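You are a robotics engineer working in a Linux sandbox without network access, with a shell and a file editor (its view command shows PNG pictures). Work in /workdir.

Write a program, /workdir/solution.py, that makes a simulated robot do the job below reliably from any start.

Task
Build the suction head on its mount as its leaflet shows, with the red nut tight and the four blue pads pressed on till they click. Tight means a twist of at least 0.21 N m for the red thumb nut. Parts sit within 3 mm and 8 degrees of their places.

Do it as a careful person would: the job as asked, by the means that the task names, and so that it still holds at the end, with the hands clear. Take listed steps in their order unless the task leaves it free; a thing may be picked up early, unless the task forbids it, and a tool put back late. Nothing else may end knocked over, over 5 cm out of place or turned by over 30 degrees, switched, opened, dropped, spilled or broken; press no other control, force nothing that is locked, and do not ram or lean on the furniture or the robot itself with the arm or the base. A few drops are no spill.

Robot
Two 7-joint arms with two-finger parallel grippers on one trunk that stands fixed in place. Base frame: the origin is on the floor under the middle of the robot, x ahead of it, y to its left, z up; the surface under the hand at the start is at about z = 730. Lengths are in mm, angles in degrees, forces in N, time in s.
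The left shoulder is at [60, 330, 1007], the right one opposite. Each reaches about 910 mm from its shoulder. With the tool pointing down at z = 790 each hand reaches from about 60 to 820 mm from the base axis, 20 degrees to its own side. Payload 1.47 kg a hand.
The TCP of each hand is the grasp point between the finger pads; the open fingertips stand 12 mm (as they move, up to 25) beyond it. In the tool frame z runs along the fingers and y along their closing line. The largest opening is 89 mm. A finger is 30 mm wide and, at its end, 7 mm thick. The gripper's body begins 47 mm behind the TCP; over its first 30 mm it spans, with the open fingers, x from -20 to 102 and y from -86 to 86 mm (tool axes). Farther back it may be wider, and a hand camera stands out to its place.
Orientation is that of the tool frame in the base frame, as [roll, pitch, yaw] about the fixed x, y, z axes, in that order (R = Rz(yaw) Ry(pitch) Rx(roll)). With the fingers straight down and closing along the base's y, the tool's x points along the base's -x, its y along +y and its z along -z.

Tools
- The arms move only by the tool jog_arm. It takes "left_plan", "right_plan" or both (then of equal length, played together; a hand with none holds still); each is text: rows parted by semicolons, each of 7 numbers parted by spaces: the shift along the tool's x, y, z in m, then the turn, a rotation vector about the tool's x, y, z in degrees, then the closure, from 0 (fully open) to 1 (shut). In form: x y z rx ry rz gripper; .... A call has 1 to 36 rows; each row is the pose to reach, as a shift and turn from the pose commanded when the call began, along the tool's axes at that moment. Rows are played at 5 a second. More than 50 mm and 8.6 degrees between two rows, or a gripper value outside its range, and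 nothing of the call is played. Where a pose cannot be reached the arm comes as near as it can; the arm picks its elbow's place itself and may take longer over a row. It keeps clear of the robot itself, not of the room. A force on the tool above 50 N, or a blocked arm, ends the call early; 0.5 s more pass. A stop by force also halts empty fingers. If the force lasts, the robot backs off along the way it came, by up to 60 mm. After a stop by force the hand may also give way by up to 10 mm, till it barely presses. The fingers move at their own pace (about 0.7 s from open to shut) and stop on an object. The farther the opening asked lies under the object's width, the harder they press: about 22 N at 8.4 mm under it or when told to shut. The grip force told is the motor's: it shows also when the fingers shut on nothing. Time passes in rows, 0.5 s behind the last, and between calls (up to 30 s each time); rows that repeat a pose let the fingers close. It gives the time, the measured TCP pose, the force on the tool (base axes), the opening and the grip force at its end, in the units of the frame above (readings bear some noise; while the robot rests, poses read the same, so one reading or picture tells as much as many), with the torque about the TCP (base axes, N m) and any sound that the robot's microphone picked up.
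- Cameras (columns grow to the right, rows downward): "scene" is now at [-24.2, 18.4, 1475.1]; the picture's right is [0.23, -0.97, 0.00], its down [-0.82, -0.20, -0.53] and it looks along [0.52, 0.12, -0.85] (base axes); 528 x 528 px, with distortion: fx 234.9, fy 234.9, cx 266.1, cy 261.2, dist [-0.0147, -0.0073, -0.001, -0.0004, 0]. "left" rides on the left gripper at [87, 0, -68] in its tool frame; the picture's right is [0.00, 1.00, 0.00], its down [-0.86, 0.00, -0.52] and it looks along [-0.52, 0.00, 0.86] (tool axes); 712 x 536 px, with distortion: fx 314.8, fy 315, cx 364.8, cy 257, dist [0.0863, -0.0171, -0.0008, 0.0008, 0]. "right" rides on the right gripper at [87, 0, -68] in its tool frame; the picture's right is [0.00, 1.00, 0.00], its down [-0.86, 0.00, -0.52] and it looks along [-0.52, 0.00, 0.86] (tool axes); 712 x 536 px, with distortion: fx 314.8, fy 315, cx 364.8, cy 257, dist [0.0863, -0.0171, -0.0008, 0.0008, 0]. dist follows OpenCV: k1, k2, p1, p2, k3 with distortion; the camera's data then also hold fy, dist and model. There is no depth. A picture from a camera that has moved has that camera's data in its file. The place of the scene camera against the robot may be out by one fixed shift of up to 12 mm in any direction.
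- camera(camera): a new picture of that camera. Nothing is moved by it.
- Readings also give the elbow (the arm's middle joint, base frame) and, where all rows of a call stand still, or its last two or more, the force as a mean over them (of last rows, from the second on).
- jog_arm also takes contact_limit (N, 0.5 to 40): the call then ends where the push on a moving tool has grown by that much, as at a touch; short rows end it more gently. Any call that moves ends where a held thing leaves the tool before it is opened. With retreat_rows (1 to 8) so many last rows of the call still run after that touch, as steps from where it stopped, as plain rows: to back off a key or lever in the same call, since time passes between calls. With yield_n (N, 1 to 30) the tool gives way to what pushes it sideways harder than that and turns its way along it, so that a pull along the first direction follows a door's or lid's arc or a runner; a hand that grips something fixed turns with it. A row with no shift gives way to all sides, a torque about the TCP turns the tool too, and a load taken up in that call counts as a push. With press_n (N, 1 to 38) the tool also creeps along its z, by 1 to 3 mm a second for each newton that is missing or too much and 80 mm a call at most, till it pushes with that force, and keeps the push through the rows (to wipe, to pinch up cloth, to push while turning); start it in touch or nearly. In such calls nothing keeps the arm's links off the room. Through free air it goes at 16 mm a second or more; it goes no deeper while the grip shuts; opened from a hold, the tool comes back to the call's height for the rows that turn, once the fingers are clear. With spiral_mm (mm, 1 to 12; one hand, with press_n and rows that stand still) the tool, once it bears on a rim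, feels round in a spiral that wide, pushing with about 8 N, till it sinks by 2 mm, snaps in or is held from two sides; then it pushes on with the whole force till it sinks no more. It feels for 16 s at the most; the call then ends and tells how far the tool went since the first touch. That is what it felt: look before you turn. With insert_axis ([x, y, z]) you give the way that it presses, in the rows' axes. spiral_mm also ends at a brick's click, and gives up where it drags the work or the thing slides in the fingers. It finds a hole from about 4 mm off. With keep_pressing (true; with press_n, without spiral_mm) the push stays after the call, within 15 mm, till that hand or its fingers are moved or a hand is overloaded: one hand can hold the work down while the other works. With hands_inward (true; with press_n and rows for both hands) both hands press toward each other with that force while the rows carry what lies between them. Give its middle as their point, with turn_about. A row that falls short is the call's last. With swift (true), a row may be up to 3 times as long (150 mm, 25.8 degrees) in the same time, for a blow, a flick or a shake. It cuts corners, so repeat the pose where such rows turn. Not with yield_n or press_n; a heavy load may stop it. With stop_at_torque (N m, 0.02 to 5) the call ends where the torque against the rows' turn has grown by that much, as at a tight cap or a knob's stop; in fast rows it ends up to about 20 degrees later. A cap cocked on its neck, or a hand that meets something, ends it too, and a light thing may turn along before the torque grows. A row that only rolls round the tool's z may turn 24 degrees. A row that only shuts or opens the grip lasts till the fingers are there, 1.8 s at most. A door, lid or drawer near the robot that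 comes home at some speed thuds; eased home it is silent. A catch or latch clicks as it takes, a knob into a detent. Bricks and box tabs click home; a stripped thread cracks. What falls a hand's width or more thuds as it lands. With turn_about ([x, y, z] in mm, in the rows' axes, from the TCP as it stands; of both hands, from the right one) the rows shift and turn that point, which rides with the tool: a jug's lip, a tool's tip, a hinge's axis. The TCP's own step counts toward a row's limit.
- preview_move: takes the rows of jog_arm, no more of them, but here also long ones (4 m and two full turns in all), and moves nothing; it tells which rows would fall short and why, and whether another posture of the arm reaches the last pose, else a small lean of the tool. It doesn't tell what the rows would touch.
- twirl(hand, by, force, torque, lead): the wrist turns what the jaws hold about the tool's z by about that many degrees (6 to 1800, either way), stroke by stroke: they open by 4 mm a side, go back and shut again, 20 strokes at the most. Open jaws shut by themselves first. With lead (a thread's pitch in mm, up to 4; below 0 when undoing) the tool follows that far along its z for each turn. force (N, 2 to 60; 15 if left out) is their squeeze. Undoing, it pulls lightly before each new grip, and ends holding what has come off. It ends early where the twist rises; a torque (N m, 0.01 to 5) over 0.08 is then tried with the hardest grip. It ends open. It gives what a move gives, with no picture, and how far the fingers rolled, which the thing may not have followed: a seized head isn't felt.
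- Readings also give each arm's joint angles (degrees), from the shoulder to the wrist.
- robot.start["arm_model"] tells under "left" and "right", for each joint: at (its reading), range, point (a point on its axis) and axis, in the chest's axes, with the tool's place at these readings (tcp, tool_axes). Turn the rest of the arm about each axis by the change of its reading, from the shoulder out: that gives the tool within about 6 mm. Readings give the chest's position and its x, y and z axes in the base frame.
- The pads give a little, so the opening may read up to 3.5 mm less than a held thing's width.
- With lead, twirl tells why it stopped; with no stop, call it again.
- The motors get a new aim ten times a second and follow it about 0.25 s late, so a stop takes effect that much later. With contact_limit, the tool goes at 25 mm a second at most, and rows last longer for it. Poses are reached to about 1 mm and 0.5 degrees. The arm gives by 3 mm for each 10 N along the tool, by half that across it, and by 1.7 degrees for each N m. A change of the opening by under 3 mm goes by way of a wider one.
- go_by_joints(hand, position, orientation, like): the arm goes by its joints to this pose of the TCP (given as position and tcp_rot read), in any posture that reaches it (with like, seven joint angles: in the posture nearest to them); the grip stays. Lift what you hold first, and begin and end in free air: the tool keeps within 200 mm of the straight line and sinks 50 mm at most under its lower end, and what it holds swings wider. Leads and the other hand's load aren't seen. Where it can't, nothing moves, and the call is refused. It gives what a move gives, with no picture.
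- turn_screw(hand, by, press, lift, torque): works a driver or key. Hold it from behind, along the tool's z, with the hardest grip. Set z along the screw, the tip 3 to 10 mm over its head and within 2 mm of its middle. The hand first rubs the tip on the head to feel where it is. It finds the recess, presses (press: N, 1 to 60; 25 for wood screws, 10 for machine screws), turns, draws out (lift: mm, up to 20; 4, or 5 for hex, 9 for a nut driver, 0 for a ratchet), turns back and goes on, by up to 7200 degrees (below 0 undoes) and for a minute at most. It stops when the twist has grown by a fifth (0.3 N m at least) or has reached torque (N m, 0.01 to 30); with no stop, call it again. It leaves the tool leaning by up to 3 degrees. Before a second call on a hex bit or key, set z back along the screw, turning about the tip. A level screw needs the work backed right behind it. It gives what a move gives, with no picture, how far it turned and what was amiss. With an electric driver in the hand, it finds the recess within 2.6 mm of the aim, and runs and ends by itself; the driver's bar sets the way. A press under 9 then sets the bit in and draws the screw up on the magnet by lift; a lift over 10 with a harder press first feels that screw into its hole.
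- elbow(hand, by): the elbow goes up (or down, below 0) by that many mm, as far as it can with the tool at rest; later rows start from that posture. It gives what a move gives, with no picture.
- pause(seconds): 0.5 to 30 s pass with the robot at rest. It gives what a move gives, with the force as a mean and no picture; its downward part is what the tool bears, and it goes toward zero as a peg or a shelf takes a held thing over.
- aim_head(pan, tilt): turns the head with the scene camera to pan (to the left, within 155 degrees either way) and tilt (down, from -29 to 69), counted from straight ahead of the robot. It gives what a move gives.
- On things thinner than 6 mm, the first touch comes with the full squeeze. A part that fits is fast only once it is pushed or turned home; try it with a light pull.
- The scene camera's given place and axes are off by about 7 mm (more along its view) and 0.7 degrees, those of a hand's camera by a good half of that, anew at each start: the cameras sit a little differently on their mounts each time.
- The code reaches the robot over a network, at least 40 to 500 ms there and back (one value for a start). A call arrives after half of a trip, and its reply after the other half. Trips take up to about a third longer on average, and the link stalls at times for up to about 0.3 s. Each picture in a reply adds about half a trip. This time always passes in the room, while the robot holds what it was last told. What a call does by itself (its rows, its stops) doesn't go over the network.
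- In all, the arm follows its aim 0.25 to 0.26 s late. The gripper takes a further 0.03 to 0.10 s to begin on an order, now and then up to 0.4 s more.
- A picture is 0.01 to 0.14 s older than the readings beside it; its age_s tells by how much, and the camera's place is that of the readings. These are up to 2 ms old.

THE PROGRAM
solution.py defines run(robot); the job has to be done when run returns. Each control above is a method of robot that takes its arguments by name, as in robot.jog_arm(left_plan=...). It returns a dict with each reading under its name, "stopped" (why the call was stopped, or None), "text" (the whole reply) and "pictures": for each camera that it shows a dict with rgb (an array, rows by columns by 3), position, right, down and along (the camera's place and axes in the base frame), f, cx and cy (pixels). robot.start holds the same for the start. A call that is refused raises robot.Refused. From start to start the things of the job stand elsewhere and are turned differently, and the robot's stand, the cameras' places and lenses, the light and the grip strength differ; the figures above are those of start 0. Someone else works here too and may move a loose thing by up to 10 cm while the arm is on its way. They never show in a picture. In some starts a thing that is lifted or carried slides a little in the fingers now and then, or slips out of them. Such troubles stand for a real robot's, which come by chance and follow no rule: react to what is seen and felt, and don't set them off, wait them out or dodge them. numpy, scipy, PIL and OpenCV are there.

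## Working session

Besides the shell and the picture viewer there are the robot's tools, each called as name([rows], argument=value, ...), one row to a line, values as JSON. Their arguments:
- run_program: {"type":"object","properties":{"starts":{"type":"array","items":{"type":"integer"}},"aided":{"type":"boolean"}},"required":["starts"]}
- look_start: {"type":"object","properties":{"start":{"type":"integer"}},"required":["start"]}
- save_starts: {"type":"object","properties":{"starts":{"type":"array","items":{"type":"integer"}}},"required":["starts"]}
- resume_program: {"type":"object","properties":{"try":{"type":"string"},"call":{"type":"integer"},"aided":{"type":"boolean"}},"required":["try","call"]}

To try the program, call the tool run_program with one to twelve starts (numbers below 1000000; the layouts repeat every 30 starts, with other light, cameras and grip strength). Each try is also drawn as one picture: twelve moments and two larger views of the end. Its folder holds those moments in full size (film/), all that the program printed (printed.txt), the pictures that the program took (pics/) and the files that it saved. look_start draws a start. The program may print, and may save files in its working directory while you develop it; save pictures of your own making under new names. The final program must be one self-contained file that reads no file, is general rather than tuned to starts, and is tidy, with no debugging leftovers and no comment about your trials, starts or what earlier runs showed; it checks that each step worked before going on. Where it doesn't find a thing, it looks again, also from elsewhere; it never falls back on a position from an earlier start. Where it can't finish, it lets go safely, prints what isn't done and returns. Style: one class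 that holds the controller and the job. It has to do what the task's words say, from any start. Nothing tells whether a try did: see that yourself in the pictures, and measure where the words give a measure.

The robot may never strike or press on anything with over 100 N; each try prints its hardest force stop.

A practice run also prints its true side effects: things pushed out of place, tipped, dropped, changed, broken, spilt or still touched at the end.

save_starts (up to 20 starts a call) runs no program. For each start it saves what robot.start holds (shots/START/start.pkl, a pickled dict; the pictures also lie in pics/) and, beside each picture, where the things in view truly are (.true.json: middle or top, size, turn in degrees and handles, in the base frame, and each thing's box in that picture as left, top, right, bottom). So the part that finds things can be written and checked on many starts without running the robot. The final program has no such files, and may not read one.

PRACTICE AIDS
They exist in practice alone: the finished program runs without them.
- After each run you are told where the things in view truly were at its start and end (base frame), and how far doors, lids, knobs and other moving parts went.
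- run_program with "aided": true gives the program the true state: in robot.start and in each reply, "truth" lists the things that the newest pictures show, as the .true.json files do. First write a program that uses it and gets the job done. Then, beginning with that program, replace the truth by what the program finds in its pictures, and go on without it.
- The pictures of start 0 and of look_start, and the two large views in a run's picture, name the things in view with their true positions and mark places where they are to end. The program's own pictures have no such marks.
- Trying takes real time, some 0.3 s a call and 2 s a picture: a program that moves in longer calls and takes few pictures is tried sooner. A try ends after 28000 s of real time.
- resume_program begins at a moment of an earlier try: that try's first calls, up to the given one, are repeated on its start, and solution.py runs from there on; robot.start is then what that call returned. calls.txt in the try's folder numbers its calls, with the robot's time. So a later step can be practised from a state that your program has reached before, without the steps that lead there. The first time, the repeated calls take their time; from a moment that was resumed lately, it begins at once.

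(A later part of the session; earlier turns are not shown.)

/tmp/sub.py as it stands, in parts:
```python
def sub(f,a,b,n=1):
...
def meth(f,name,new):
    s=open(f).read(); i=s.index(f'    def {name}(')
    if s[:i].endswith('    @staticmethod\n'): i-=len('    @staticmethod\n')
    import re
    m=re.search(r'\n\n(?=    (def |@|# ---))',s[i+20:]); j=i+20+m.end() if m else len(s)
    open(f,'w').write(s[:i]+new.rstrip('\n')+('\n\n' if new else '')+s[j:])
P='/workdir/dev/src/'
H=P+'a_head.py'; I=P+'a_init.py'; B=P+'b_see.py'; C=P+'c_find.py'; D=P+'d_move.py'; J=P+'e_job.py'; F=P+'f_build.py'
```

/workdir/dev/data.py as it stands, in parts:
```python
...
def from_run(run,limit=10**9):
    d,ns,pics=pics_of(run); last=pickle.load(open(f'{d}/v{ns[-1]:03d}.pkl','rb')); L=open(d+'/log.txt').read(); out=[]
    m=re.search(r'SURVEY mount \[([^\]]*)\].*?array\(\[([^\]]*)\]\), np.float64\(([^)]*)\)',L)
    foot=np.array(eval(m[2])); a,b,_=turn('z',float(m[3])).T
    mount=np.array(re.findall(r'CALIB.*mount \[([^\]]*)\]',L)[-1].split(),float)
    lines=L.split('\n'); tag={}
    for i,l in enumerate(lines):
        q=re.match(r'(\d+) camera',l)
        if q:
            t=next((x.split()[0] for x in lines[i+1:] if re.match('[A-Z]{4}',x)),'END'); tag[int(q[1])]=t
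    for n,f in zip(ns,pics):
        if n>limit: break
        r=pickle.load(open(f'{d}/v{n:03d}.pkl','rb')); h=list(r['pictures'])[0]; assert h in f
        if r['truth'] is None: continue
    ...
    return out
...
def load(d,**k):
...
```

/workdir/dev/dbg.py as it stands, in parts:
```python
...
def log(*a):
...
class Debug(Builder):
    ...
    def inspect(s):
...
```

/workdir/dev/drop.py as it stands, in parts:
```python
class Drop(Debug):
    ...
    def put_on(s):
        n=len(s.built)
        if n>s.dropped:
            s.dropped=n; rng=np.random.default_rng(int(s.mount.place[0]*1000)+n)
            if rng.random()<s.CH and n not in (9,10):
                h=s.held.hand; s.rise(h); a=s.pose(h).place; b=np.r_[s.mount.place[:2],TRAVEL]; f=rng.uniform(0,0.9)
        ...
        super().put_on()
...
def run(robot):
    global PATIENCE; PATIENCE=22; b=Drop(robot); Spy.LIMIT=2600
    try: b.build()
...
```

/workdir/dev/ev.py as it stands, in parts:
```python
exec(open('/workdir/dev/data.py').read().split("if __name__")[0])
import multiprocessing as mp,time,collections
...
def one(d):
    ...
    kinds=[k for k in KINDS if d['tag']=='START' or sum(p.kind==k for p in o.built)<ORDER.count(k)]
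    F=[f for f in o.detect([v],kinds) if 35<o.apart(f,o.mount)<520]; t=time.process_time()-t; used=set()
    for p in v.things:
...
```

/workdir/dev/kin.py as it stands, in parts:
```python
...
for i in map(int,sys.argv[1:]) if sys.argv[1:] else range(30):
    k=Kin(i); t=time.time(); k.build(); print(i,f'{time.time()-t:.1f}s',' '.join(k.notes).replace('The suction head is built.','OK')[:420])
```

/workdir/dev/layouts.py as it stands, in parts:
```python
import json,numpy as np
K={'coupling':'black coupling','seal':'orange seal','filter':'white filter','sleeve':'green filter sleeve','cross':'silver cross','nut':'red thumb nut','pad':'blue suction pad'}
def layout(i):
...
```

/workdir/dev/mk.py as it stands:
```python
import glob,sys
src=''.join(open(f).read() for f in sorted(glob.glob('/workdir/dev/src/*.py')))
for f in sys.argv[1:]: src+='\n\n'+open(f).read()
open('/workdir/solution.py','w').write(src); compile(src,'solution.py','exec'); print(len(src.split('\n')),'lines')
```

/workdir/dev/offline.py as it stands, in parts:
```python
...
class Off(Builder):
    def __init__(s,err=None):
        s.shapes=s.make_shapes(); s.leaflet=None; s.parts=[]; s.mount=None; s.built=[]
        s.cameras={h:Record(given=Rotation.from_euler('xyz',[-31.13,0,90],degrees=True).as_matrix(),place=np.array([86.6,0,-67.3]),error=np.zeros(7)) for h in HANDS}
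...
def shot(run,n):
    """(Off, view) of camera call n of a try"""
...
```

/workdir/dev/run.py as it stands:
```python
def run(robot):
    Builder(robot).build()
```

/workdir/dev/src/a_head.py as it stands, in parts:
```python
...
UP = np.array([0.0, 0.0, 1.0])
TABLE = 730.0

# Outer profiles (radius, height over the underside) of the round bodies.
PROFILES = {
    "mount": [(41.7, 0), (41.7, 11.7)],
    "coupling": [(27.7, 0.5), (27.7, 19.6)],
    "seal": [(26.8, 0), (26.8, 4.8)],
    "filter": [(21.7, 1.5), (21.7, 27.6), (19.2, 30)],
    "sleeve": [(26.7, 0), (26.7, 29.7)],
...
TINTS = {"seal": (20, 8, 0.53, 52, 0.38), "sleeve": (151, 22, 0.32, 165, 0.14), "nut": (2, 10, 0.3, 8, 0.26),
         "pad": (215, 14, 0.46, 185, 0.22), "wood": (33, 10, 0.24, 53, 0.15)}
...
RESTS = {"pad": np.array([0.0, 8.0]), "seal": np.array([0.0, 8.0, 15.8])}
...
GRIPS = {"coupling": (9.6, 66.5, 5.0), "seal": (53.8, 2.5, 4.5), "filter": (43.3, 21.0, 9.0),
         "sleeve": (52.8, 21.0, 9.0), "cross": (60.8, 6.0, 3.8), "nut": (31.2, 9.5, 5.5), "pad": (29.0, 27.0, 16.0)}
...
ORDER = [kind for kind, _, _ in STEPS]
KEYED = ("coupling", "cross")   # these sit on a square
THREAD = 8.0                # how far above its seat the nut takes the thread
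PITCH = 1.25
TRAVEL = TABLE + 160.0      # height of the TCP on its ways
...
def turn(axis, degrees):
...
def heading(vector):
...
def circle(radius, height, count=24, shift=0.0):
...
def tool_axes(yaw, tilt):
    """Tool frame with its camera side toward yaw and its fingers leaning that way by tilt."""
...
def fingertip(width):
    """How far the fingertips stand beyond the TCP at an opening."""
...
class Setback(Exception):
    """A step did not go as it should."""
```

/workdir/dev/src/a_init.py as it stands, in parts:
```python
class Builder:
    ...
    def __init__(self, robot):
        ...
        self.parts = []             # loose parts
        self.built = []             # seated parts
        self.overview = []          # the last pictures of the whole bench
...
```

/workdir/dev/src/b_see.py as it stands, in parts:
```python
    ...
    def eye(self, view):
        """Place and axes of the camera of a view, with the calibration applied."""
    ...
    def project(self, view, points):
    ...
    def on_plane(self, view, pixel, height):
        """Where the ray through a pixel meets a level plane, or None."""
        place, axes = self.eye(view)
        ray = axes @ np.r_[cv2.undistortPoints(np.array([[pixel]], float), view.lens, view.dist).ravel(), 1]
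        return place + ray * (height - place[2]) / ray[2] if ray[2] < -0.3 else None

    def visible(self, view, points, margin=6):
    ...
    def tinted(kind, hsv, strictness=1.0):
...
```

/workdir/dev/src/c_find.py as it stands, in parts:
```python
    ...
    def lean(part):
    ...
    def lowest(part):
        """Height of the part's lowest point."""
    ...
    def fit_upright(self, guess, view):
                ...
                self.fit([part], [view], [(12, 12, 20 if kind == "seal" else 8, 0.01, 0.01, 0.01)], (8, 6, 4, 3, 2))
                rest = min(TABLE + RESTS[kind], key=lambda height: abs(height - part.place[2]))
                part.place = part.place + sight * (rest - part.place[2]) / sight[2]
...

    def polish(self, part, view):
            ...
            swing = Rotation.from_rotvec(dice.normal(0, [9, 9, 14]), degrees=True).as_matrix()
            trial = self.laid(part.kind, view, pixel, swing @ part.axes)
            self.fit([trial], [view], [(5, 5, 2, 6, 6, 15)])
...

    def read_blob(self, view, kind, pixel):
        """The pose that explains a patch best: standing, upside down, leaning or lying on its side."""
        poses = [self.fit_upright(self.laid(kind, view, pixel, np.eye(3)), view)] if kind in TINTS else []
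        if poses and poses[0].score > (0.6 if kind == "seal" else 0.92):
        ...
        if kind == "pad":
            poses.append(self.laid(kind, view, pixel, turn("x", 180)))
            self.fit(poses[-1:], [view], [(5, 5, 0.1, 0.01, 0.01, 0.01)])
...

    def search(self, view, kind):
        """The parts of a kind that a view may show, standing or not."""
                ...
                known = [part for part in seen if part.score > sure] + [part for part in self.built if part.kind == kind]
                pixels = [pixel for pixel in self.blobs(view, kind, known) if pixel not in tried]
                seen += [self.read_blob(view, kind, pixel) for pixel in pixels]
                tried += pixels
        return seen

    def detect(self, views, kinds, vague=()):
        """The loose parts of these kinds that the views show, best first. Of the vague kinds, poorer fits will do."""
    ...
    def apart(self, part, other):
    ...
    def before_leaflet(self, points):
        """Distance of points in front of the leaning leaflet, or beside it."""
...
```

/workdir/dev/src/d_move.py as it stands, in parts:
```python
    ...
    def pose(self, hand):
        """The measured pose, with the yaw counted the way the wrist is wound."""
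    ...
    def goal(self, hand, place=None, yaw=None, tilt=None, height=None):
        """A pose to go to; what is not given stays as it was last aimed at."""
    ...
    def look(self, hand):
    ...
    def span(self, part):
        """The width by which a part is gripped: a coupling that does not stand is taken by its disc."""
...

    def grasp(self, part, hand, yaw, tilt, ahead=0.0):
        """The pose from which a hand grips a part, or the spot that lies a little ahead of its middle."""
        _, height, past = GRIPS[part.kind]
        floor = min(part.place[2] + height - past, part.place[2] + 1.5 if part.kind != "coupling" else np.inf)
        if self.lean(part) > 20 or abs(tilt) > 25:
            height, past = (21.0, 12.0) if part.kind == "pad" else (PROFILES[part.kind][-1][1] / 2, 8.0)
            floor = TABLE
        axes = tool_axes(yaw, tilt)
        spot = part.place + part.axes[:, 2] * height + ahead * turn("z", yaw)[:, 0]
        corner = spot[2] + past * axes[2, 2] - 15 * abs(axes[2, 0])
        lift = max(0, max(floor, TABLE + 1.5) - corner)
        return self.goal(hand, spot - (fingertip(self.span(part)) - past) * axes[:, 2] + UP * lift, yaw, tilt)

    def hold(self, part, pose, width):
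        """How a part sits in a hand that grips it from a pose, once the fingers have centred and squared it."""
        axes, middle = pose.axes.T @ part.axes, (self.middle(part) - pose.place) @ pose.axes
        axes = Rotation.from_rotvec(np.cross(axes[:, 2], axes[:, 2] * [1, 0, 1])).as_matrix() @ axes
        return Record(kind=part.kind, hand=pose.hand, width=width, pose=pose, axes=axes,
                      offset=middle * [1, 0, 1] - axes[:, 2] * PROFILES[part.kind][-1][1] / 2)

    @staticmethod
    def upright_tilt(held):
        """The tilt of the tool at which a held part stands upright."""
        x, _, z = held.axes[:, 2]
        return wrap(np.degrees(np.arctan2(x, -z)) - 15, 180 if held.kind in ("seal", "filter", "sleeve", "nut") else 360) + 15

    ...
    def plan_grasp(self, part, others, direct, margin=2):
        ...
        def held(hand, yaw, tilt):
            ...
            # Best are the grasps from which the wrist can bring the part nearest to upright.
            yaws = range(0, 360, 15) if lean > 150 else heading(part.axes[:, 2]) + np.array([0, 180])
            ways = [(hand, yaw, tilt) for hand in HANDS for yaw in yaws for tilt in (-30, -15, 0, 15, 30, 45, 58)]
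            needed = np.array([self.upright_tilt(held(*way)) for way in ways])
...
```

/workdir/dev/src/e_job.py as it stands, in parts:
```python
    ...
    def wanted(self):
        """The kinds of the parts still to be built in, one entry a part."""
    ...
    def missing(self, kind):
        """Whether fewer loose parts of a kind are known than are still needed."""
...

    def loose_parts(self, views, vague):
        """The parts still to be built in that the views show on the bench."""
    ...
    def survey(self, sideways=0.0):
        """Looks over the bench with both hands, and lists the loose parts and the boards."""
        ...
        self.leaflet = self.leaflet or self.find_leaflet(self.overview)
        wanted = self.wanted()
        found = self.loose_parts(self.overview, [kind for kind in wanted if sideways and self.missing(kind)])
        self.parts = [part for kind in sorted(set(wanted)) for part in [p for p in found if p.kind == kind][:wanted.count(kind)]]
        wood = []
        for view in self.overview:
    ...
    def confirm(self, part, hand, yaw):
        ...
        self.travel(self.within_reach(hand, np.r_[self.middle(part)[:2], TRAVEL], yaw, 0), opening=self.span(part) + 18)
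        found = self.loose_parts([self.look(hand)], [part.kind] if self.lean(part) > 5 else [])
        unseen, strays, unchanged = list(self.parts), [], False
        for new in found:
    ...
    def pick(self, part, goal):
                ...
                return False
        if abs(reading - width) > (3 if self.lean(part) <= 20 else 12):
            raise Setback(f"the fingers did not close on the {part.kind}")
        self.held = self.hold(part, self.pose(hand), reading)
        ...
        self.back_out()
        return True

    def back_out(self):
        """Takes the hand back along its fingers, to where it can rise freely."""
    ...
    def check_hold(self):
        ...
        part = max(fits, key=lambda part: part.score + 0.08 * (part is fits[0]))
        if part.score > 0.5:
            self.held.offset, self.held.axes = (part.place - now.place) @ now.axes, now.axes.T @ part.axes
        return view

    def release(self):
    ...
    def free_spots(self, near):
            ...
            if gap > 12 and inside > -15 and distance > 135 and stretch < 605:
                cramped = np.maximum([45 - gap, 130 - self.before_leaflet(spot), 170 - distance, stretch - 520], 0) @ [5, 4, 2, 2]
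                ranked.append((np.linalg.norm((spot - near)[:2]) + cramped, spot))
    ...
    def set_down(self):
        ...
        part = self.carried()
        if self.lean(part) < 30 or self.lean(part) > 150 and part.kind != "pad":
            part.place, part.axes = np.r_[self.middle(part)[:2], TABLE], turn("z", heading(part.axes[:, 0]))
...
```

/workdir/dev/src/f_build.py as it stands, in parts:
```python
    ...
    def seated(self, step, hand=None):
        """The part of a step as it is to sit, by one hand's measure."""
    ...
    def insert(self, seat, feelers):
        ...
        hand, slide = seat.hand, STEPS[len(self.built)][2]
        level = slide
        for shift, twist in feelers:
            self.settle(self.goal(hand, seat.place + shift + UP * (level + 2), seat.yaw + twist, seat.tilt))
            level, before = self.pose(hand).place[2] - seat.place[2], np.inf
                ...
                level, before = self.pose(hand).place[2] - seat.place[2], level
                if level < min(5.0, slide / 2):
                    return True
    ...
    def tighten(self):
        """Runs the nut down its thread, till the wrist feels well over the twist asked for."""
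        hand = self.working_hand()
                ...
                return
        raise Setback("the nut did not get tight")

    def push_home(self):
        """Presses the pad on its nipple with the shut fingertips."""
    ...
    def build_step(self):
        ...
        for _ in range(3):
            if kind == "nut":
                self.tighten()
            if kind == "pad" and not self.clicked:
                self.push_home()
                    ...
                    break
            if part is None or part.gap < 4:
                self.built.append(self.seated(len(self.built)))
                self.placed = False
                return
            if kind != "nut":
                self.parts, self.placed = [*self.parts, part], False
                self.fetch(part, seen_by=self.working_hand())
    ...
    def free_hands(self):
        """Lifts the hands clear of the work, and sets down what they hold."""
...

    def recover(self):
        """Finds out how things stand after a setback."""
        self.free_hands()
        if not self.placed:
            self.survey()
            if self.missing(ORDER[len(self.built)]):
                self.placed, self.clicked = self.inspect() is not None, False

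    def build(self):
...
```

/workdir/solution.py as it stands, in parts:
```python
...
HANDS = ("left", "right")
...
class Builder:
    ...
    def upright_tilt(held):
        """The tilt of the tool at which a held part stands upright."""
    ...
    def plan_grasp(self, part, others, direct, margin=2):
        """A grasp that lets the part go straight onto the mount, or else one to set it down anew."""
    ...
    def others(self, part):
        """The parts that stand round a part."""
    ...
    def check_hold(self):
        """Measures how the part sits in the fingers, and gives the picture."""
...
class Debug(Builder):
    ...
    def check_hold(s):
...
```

```bash
cd /workdir; cat > /tmp/e10.py <<'E'
exec(open('/tmp/sub.py').read())
# --- floors
sub(H,'TABLE = 730.0\n','TABLE = 730.0\nSHELF = TABLE + 83.4        # the top of the seated cross\n')
meth(C,'laid','''    @staticmethod
    def floor(part):
        """What a loose part rests on: the table or the cross."""
        return SHELF if part.place[2] > TABLE + 70 else TABLE

    def laid(self, kind, view, pixel, floor, axes):
        """A part with these axes, resting on a floor where a pixel shows its middle."""
        part = Record(kind=kind, place=np.zeros(3), axes=axes)
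        part.place[2] = floor - self.lowest(part)
        middle = self.middle(part)
        part.place = part.place + self.on_plane(view, pixel, middle[2]) - middle
        return part
''')
sub(B,'''        return place + ray * (height - place[2]) / ray[2] if ray[2] < -0.3 else None
''','''        return place + ray * (height - place[2]) / min(ray[2], -0.1)
''')
sub(B,'"""Where the ray through a pixel meets a level plane, or None."""','"""Where the ray through a pixel meets a level plane."""')
meth(C,'blobs','''    def silhouette(self, view, part, rings):
        """The picture's pixels within some rings (radius, height) round a part's axis, as a mask from 0 to 1."""
        body = np.vstack([circle(radius, height) for radius, height in rings]) @ part.axes.T + part.place
        hull = cv2.convexHull(np.round(16 * self.project(view, body)).astype(np.int32))
        return cv2.fillConvexPoly(np.zeros(view.image.shape[:2], np.uint8), hull, 255, cv2.LINE_AA, 4) / 255

    def blobs(self, view, kind, known):
        """Middle pixel and floor of the patches that have a part's colour and about its size, but for the known parts."""
        if kind in TINTS:
            mask = np.uint8(self.tinted(kind, view.hsv))
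        elif kind == "coupling":
            mask = cv2.morphologyEx(np.uint8(view.hsv[..., 2] < 0.5 * view.level), cv2.MORPH_CLOSE, np.ones((7, 7)))
        else:
            mask = np.uint8((view.hsv[..., 1] < 0.2) & (view.hsv[..., 2] > 1.3 * view.level))
        for part in known:
            mask[self.silhouette(view, part, np.add(PROFILES[kind], (1.5, 0))) > 0.5] = 0
        mask = cv2.morphologyEx(mask, cv2.MORPH_OPEN, np.ones((3, 3)))
        place, axes = self.eye(view)
        floors = {TABLE: 560, SHELF: 70} if len(self.built) > ORDER.index("cross") else {TABLE: 560}
        for contour in cv2.findContours(mask, cv2.RETR_EXTERNAL, cv2.CHAIN_APPROX_SIMPLE)[0]:
            moments = cv2.moments(cv2.convexHull(contour))
            for floor, extent in floors.items() if moments["m00"] >= 80 else ():
                pixel = (moments["m10"] / moments["m00"], moments["m01"] / moments["m00"])
                spot = self.on_plane(view, pixel, floor + 15)
                radius = max(r for r, _ in PROFILES[kind]) * view.lens[0, 0] / ((spot - place) @ axes[:, 2])
                if (0.4 < moments["m00"] / (np.pi * radius ** 2) < 2.6 and self.before_leaflet(spot) > 0
                        and np.linalg.norm((spot - self.mount.place)[:2]) < extent):
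                    yield pixel, floor
''')
sub(C,'rest = min(TABLE + RESTS[kind], key','rest = min(self.floor(guess) + RESTS[kind], key')
sub(C,'trial = self.laid(part.kind, view, pixel, swing @ part.axes)','trial = self.laid(part.kind, view, pixel, self.floor(part), swing @ part.axes)')
sub(C,'def read_blob(self, view, kind, pixel):','def read_blob(self, view, kind, pixel, floor):')
sub(C,'self.laid(kind, view, pixel, np.eye(3))','self.laid(kind, view, pixel, floor, np.eye(3))')
sub(C,'self.laid(kind, view, pixel, turn(','self.laid(kind, view, pixel, floor, turn(',0)
sub(C,'''                pixels = [pixel for pixel in self.blobs(view, kind, known) if pixel not in tried]
                seen += [self.read_blob(view, kind, pixel) for pixel in pixels]
                tried += pixels
        return seen
''','''                blobs = [blob for blob in self.blobs(view, kind, known) if blob not in tried]
                seen += [self.read_blob(view, kind, *blob) for blob in blobs]
                tried += blobs
        for part in seen if kind == "nut" else ():
            if part.score > 0.45 and self.turn_over(view, part):
                sight = part.place - self.eye(view)[0]
                part.place = part.place + sight * (self.floor(part) - self.lowest(part)) / sight[2]
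        return seen
''')
sub(C,'''    def search(self''','''    def turn_over(self, view, nut):
        """Turns the nut's pose end over end, and tells so, if that puts its collar and bore where the view shows them."""
        (_, collar), (_, top) = PROFILES["nut"]
        turned = Record(place=nut.place + nut.axes[:, 2] * (collar + top), axes=nut.axes @ turn("x", 180))
        masks = []
        for part in (nut, turned):
            near_end = top * ((self.eye(view)[0] - part.place) @ part.axes[:, 2] > 0)
            body = np.maximum(self.silhouette(view, part, PROFILES["nut"]), self.silhouette(view, part, [(8, 0), (8, collar)]))
            masks.append(body - self.silhouette(view, part, [(4, near_end)]))
        red, change = view.image @ [1, -0.5, -0.5], masks[1] - masks[0]
        red = np.clip(red / np.average(red, weights=masks[0] + 1e-9), 0, 1)
        if np.sum(change * (red - 0.5)) <= 0.05 * np.abs(change).sum() + 1:
            return False
        nut.place, nut.axes = turned.place, turned.axes
        return True

    def search(self''')
sub(J,'''        if part.score > 0.5:
            self.held.offset''','''        if part.score > 0.5:
            if part.kind == "nut":
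                self.turn_over(view, part)
            self.held.offset''')
sub(D,'180 if held.kind in ("seal", "filter", "sleeve", "nut") else 360','180 if held.kind in REVERSIBLE else 360')
sub(H,'KEYED = ("coupling", "cross")   # these sit on a square\n','KEYED = ("coupling", "cross")   # these sit on a square\nREVERSIBLE = ("seal", "filter", "sleeve")   # these are alike at both ends\n')
sub(J,'''        if self.lean(part) < 30 or self.lean(part) > 150 and part.kind != "pad":''','''        if self.lean(part) < 30 or self.lean(part) > 150 and part.kind in REVERSIBLE:''')
# --- loose parts, decoys
meth(J,'loose_parts','''    def loose_parts(self, views):
        """The parts still to be built in that the views show lying about."""
        seat = self.seated(len(self.built))
        return [part for part in self.detect(views, sorted(set(self.wanted())))
                if (35 < self.apart(part, self.mount) < 520 if self.floor(part) == TABLE else self.apart(part, seat) > 8)
                and not any(self.apart(part, decoy) < 20 and self.lean(part) > 5 for decoy in self.decoys)]
''')
meth(C,'detect','''    def detect(self, views, kinds):
        """The parts of these kinds that the views show, best first; a fallen one may be marked as vague."""
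        found = []
        for view in views:
            for kind in kinds:
                built = [self.project(view, self.middle(part)[None]) for part in self.built if part.kind == kind]
                least = 0.7 if kind in ("mount", "coupling", "cross", "pad") else 0.6
                for part in self.search(view, kind):
                    pixel, part.vague = self.project(view, self.middle(part)[None]), part.score <= least
                    if (part.score > least - 0.1 * (self.lean(part) > 5) and part.shown > 0.7
                            and all(np.linalg.norm(pixel - other) > 20 for other in built)):
                        found.append(part)
        found.sort(key=lambda part: part.vague - part.score * part.shown)
        return [part for i, part in enumerate(found) if all(self.apart(part, other) > 22 for other in found[:i])]
''')
sub(J,'''        found = self.loose_parts(self.overview, [kind for kind in wanted if sideways and self.missing(kind)])
        self.parts = [part for kind in sorted(set(wanted)) for part in [p for p in found if p.kind == kind][:wanted.count(kind)]]
''','''        self.parts, surplus = [], []
        for part in self.loose_parts(self.overview):
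            (self.parts if self.missing(part.kind) and (sideways or not part.vague) else surplus).append(part)
        if not any(map(self.missing, self.wanted())) and all(self.lean(part) < 5 for part in self.parts):
            self.decoys += surplus
''')
sub(J,'        wanted = self.wanted()\n        self.parts, surplus','        self.parts, surplus')
sub(J,'''        found = self.loose_parts([self.look(hand)], [part.kind] if self.lean(part) > 5 else [])
''','''        found = [new for new in self.loose_parts([self.look(hand)]) if not new.vague or self.lean(part) > 5]
''')
sub(I,'''        self.built = []''','''        self.decoys = []            # other things that look like fallen parts
        self.built = []''')
sub(J,'cramped = np.maximum([45 - gap, 130 - self.before_leaflet(spot), 170 - distance, stretch - 520], 0) @ [5, 4, 2, 2]',
 'shortfalls = [45 - gap, 130 - self.before_leaflet(spot), 170 - distance, stretch - 520, 20 - inside]\n                cramped = np.maximum(shortfalls, 0) @ [5, 4, 2, 2, 2]')
# --- grasps
meth(D,'grasp','''    def grasp(self, part, hand, yaw, tilt, ahead=0.0):
        """The pose from which a hand grips a part, or the spot that lies a little ahead of its middle."""
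        _, height, past = GRIPS[part.kind]
        floor = min(part.place[2] + height - past, part.place[2] + 1.5 if part.kind != "coupling" else np.inf)
        awkward = self.lean(part) > 20 or abs(tilt) > 25
        if awkward:
            height, past = (21.0, 12.0) if part.kind == "pad" else (PROFILES[part.kind][-1][1] / 2, 8.0)
            floor = self.floor(part) + 1.5
        axes, forward = tool_axes(yaw, tilt), turn("z", yaw)[:, 0]
        spot = part.place + part.axes[:, 2] * height
        corner = past * axes[:, 2] - 15 * np.sign(tilt) * axes[:, 0]      # the lowest corner of the fingertips
        lift = max(0, max(floor, TABLE + 1.5) - spot[2] - corner[2])
        if awkward:
            ahead -= np.clip(corner @ forward / 2, -lift, lift)
        return self.goal(hand, spot + ahead * forward - (fingertip(self.span(part)) - past) * axes[:, 2] + UP * lift, yaw, tilt)
''')
meth(D,'hold','''    def hold(self, part, pose, width):
        """How a part sits in a hand that grips it from a pose, once the fingers have centred and squared it."""
        axes, middle = pose.axes.T @ part.axes, (self.middle(part) - pose.place) @ pose.axes
        length, axis = PROFILES[part.kind][-1][1], axes[:, 2]
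        by_ends = abs(axis[1]) > 0.4 and abs(width - length) < abs(width - self.span(part))
        axes = Rotation.align_vectors([axis * ([0, 1, 0] if by_ends else [1, 0, 1]) + 1e-6], [axis])[0].as_matrix() @ axes
        return Record(kind=part.kind, hand=pose.hand, width=width, pose=pose, axes=axes,
                      offset=middle * [1, 0, 1] - axes[:, 2] * length / 2)
''')
sub(D,'''            yaws = range(0, 360, 15) if lean > 150 else heading(part.axes[:, 2]) + np.array([0, 180])
''','''            skews = [0] if margin > 0 else [0, -20, 20] if part.kind == "coupling" else range(0, 180, 20)
            yaws = range(0, 360, 15) if lean > 150 else np.add.outer(skews, [0, 180]).ravel() + heading(part.axes[:, 2])
''')
sub(J,'''        if abs(reading - width) > (3 if self.lean(part) <= 20 else 12):
''','''        if abs(reading - width) > (3 if self.lean(part) <= 20 else 0.62 * width):
''')
# --- insertion
sub(F,'''        level = slide
''','''        level = slide
        overhang = max(0.0, fingertip(self.held.width) - self.held.offset[2] - 2)      # the fingertips may land first
''')
sub(F,'if level < min(5.0, slide / 2):','if level < min(5.0, slide / 2) + overhang:')
# --- nut and recovery
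sub(F,'''        """Runs the nut down its thread, till the wrist feels well over the twist asked for."""''','''        """Runs the nut down its thread; tells whether the wrist came to feel well over the twist asked for."""''')
sub(F,'''                return
        raise Setback("the nut did not get tight")
''','''                return True
        return False
''')
sub(F,'''            if kind == "nut":
                self.tighten()
''','''            tight = kind != "nut" or self.tighten()
''')
sub(F,'''            if part is None or part.gap < 4:
''','''            if tight and (part is None or part.gap < 4):
''')
sub(F,'''            if kind != "nut":
                self.parts''','''            if part and part.gap >= 4 and not (kind == "nut" and tight):
                self.parts''')
meth(F,'recover','''    def recover(self):
        """Finds out how things stand after a setback."""
        self.free_hands()
        if not (self.placed and self.inspect()):
            self.survey()
            self.clicked &= self.placed
            self.placed = self.missing(self.wanted()[0]) and (self.placed or self.inspect() is not None)
''')
E
python3 /tmp/e10.py; sed -i 's/s.parts=\[\]; s.mount=None/s.parts=[]; s.decoys=[]; s.mount=None/' dev/offline.py; sed -i 's/F=\[f for f in o.detect(\[v\],kinds) if 35/F=[f for f in o.detect([v],kinds) if not f.vague and 35/; s/if p.kind!=.pad.: lean/if p.kind not in("pad","nut"): lean/' dev/ev.py
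python3 -c "import scipy;print(scipy.__version__)"; grep -n "on_plane" dev/src/*
cat > /tmp/v6.py <<'E'
exec(open('/workdir/dev/data.py').read().split("if __name__")[0])
import time
for run,lo,hi in (('025_start240',305,317),('025_start258',325,345),('025_start264',0,0)):
    L=open(f'runs/{run}/log.txt').read(); a=L.index('dropped nut'); ns=[int(x) for x in re.findall(r'\n(\d+) camera',L[a:])][:(7 if '240' in run else 6 if '258' in run else 21)]
    for n in ns:
        o,v=shot(run,n); t=time.time(); F=o.detect([v],['nut'])
        print(run,n,f'{time.time()-t:.1f}',[(o.middle(p).round(),round(heading(p.axes[:,2])),round(o.lean(p)),round(p.score,2)) for p in F],[(t['centre'],t['tilt']) for t in v.truth if t['name']=='red thumb nut'])
E
python3 /tmp/v6.py; timeout 400 python3 dev/ev.py nut
```

```text
1.16.1
dev/src/b_see.py:72:    def on_plane(self, view, pixel, height):
dev/src/c_find.py:28:        part.place = part.place + self.on_plane(view, pixel, middle[2]) - middle
dev/src/c_find.py:54:                spot = self.on_plane(view, pixel, floor + 15)
dev/src/c_find.py:68:        centre = self.on_plane(view, (view.lens[0, 2], 0.8 * view.lens[1, 2]), rest + height)
025_start240 306 0.4 [(array([272., 151., 737.]), 12, 0, np.float64(0.86))] [([271.0, 151.0, 737.0], 180)]
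025_start240 307 0.1 [(array([270., 151., 737.]), -69, 180, np.float64(0.98))] [([271.0, 151.0, 737.0], 180)]
025_start240 309 0.1 [(array([274., 151., 737.]), -174, 0, np.float64(0.99))] [([271.0, 151.0, 737.0], 180)]
025_start240 310 0.1 [] [([271.0, 151.0, 737.0], 180)]
025_start240 312 0.1 [] [([271.0, 151.0, 737.0], 180)]
025_start240 313 0.1 [] [([271.0, 151.0, 737.0], 180)]
025_start240 316 0.1 [(array([270., 151., 737.]), -9, 180, np.float64(0.94))] [([271.0, 151.0, 737.0], 180)]
025_start258 301 0.1 [] [([651.0, 47.0, 746.0], 90)]
025_start258 302 0.1 [] [([651.0, 47.0, 746.0], 90)]
025_start258 304 0.3 [(array([651.,  47., 745.]), 135, 91, np.float64(0.88))] [([651.0, 47.0, 746.0], 90)]
025_start258 305 0.4 [(array([651.,  44., 749.]), 132, 98, np.float64(0.77))] [([651.0, 47.0, 746.0], 90)]
025_start258 307 0.4 [(array([651.,  46., 746.]), 133, 87, np.float64(0.78))] [([651.0, 47.0, 746.0], 90)]
025_start258 308 0.7 [(array([651.,  48., 745.]), 134, 92, np.float64(0.83))] [([651.0, 47.0, 746.0], 90)]
025_start264 530 0.6 [] [([503.0, 111.0, 821.0], 0)]
025_start264 531 0.2 [] [([503.0, 111.0, 821.0], 0)]
025_start264 533 0.5 [(array([503., 111., 821.]), -124, 0, np.float64(0.97))] [([503.0, 111.0, 821.0], 0)]
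025_start264 534 0.7 [] [([503.0, 111.0, 821.0], 0)]
025_start264 536 0.4 [(array([502., 111., 821.]), -138, 0, np.float64(1.0))] [([503.0, 111.0, 821.0], 0)]
025_start264 537 0.2 [(array([502., 113., 821.]), 123, 0, np.float64(0.96))] [([503.0, 111.0, 821.0], 0)]
025_start264 540 0.3 [(array([502., 111., 821.]), 15, 0, np.float64(0.92))] [([503.0, 111.0, 821.0], 0)]
025_start264 542 0.1 [(array([502., 111., 821.]), -53, 0, np.float64(0.92))] [([503.0, 111.0, 821.0], 0)]
025_start264 544 0.1 [(array([503., 112., 821.]), 79, 0, np.float64(0.99))] [([503.0, 111.0, 821.0], 0)]
025_start264 547 0.5 [(array([526., 101., 746.]), -34, 94, np.float64(0.52))] [([503.0, 111.0, 821.0], 0)]
025_start264 548 0.1 [] [([503.0, 111.0, 821.0], 0)]
025_start264 550 0.4 [(array([503., 111., 821.]), -134, 0, np.float64(0.97))] [([503.0, 111.0, 821.0], 0)]
025_start264 551 0.8 [] [([503.0, 111.0, 821.0], 0)]
025_start264 553 0.4 [(array([502., 111., 821.]), -137, 0, np.float64(0.99))] [([503.0, 111.0, 821.0], 0)]
025_start264 554 0.2 [(array([502., 113., 821.]), 121, 0, np.float64(0.98))] [([503.0, 111.0, 821.0], 0)]
025_start264 556 0.2 [(array([503., 110., 821.]), 6, 0, np.float64(0.98))] [([503.0, 111.0, 821.0], 0)]
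025_start264 557 0.2 [] [([503.0, 111.0, 821.0], 0)]
025_start264 559 0.6 [(array([503., 111., 821.]), -23, 0, np.float64(1.0))] [([503.0, 111.0, 821.0], 0)]
025_start264 560 0.7 [] [([503.0, 111.0, 821.0], 0)]
025_start264 562 0.5 [] [([503.0, 111.0, 821.0], 0)]
025_start264 563 0.1 [] [([503.0, 111.0, 821.0], 0)]
views 509 cpu/view 0.23
nut {'ok': 222, 'false': 1, 'miss': 1, 'pose': 1} err [0.6 1.3 2.3] score [0.66 0.82 0.94] false [0.77]
```

```bash
cd /workdir; python3 - <<'E'
import pickle,numpy as np
np.set_printoptions(precision=1,suppress=True)
for x in pickle.load(open('/tmp/ev.pkl','rb')):
    if x[0] in('pose','false','miss'): print(x)
E
cat > /tmp/v7.py <<'E'
exec(open('/workdir/dev/data.py').read().split("if __name__")[0])
import importlib.util,subprocess
subprocess.run('cd /workdir; python3 dev/mk.py dev/run.py',shell=True)
S={}; exec(open('/workdir/solution.py').read(),S); Bd=S['Builder']
def full(run,n):
    o,v=shot(run,n); b=Bd.__new__(Bd); vars(b).update(vars(o)); b.state=v.last; b.blocked=[]; b.decoys=[]; b.aims={h:b.pose(h) for h in HANDS}; b.look=lambda h:v
    return b,v
if __name__=='__main__':
  for f in sorted(glob.glob('runs/02[2-5]*/log.txt')):
    L=open(f).read().split('\n'); run=f[5:-8]
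    for i,l in enumerate(L):
        if l.startswith('HOLD nut'):
            n=next(int(x.split()[0]) for x in L[i::-1] if ' camera' in x)
            b,v=full(run,n)
            if getattr(b,'held',None) is None: continue
            b.check_hold(); print(run,n,round(b.upright_tilt(b.held)),b.held.offset,l[-22:])
  b,v=full('025_start258',308); p=b.detect([v],['nut'])[0]; b.parts=[q for q in b.parts if q.kind!='nut']+[p]
  for m in (2,-5):
    g=b.plan_grasp(p,b.others(p),False,margin=m); print(m,g and (g.hand,g.yaw,g.tilt,g.place))
E
python3 /tmp/v7.py
```

```text
('false', 'nut', 's1:left', 'START', array([ 883.3, -243.7,  742.1]), 0, np.float64(0.7725438769973949), 0)
('miss', 'nut', 's7:right', 'START', array([437. ,  62. , 737.4]), 99, 0, np.float64(347.1691554559534))
('pose', 'nut', 's117:right', 'START', array([607. , 248. , 737.4]), nan, np.float64(0.7858347799313022), np.float64(621.1523826727223))
1340 lines
022_start181 169 0 [-0.89  0.19 28.82] 9.0, 868.0], 82.0, 1)]
022_start182 161 0 [-0.5   0.02 28.17] 6.0, 870.0], -5.0, 1)]
022_start183 182 0 [-1.5   0.2  28.91] 8.0, 869.0], 95.0, 1)]
022_start184 216 -1 [-1.54  0.06 28.93] .0, 868.0], -90.0, 0)]
022_start187 149 -1 [-1.4  -0.03 29.24] .0, 869.0], -82.0, 1)]
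022_start187 185 0 [-0.17  0.29 28.49] 8.0, 869.0], 22.0, 1)]
022_start188 168 0 [-0.98  0.23 28.76] 0, 870.0], -172.0, 1)]
022_start188 208 0 [-0.82  0.29 29.43] 2.0, 868.0], 68.0, 1)]
022_start188 219 0 [-0.9   0.29 29.51] 2.0, 869.0], 68.0, 1)]
022_start190 187 0 [-0.57 -0.15 29.55] .0, 866.0], 167.0, 1)]
022_start190 202 0 [-0.66 -0.14 29.78] .0, 869.0], 166.0, 2)]
022_start195 177 0 [-0.53 -0.03 28.7 ] .0, 869.0], -91.0, 1)]
022_start196 167 -1 [-1.08 -0.2  29.46] 9.0, 869.0], 50.0, 0)]
022_start197 171 -1 [-1.2   0.35 28.44] 2.0, 868.0], 23.0, 1)]
022_start203 207 0 [-0.62  0.27 29.79] 6.0, 868.0], 77.0, 0)]
022_start209 171 -1 [-0.77 -0.05 29.92] .0, 867.0], -11.0, 1)]
024_start214 145 0 [-0.3  -0.13 28.46] 8.0, 869.0], 30.0, 1)]
024_start214 219 22 [-5.11  0.14 29.84] 9.0, 868.0], 49.0, 1)]
024_start220 186 0 [-0.31  0.07 28.74] 0, 868.0], -164.0, 1)]
024_start220 257 16 [-3.9   0.11 30.75] 8.0, 867.0], 60.0, 1)]
024_start220 269 16 [-3.9   0.11 30.78] 8.0, 867.0], 61.0, 1)]
024_start226 162 0 [-1.14 -0.01 29.3 ] 1.0, 869.0], 65.0, 1)]
024_start226 237 22 [-5.08 -0.06 31.01] 6.0, 868.0], 61.0, 2)]
024_start227 196 -1 [-0.13  0.14 29.47] 2.0, 870.0], 25.0, 1)]
024_start227 212 -1 [-0.2   0.15 29.54] 2.0, 869.0], 25.0, 1)]
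024_start233 163 -1 [-0.11 -0.03 28.8 ] .0, 869.0], 106.0, 1)]
024_start233 236 -9 [ 0.56 -0.05 29.63] 0.0, 868.0], 60.0, 0)]
025_start240 324 179 [-2.39  0.15 14.6 ]  866.0], -138.0, 180)]
025_start258 239 179 [-1.97 -0.18 14.32] , 867.0], -23.0, 180)]
025_start260 313 -1 [-2.23 -0.01 30.89] 0, 868.0], -155.0, 1)]
025_start261 236 0 [-0.97 -0.04 30.11] 0, 868.0], -141.0, 0)]
025_start261 307 0 [-1.73 -0.03 29.43] .0, 867.0], -31.0, 1)]
025_start265 227 -1 [-0.12  0.14 28.28] 0, 869.0], -148.0, 1)]
025_start265 266 -1 [ 0.08  0.15 28.84] 0, 869.0], -133.0, 1)]
2 None
-5 ('left', np.float64(-5.860165285874899), 58, array([630.69,  50.08, 757.26]))
```

```bash
cd /workdir; timeout 300 python3 dev/kin.py 5 19 2>&1 | tail -3; sed -i 's/if rng.random()<s.CH and n not in (9,10):/if (rng.random()<s.CH or n in (6,7)) and n not in (9,10):/; s/CH=0.65/CH=0.5/; s/Spy.LIMIT=2600/Spy.LIMIT=2100/; s/PATIENCE=22/PATIENCE=14/' dev/drop.py; python3 dev/mk.py dev/dbg.py dev/drop.py
```

```text
5 4.9s cou:l/t16 >470,113 cou:l sea:l fil:l sle:l/t16 sea:l cro:r/t16 nut:l pad:l pad:l pad:r pad:l [OK]
19 8.9s cou:r sea:r fil:l sle:l sea:l pad:r >580,98 pad:r >490,83 cro:r nut:r pad:r pad:l pad:l pad:r/t-30 >357,-94 pad:r/t-15 >370,-97 pad:r [OK]
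1423 lines
```

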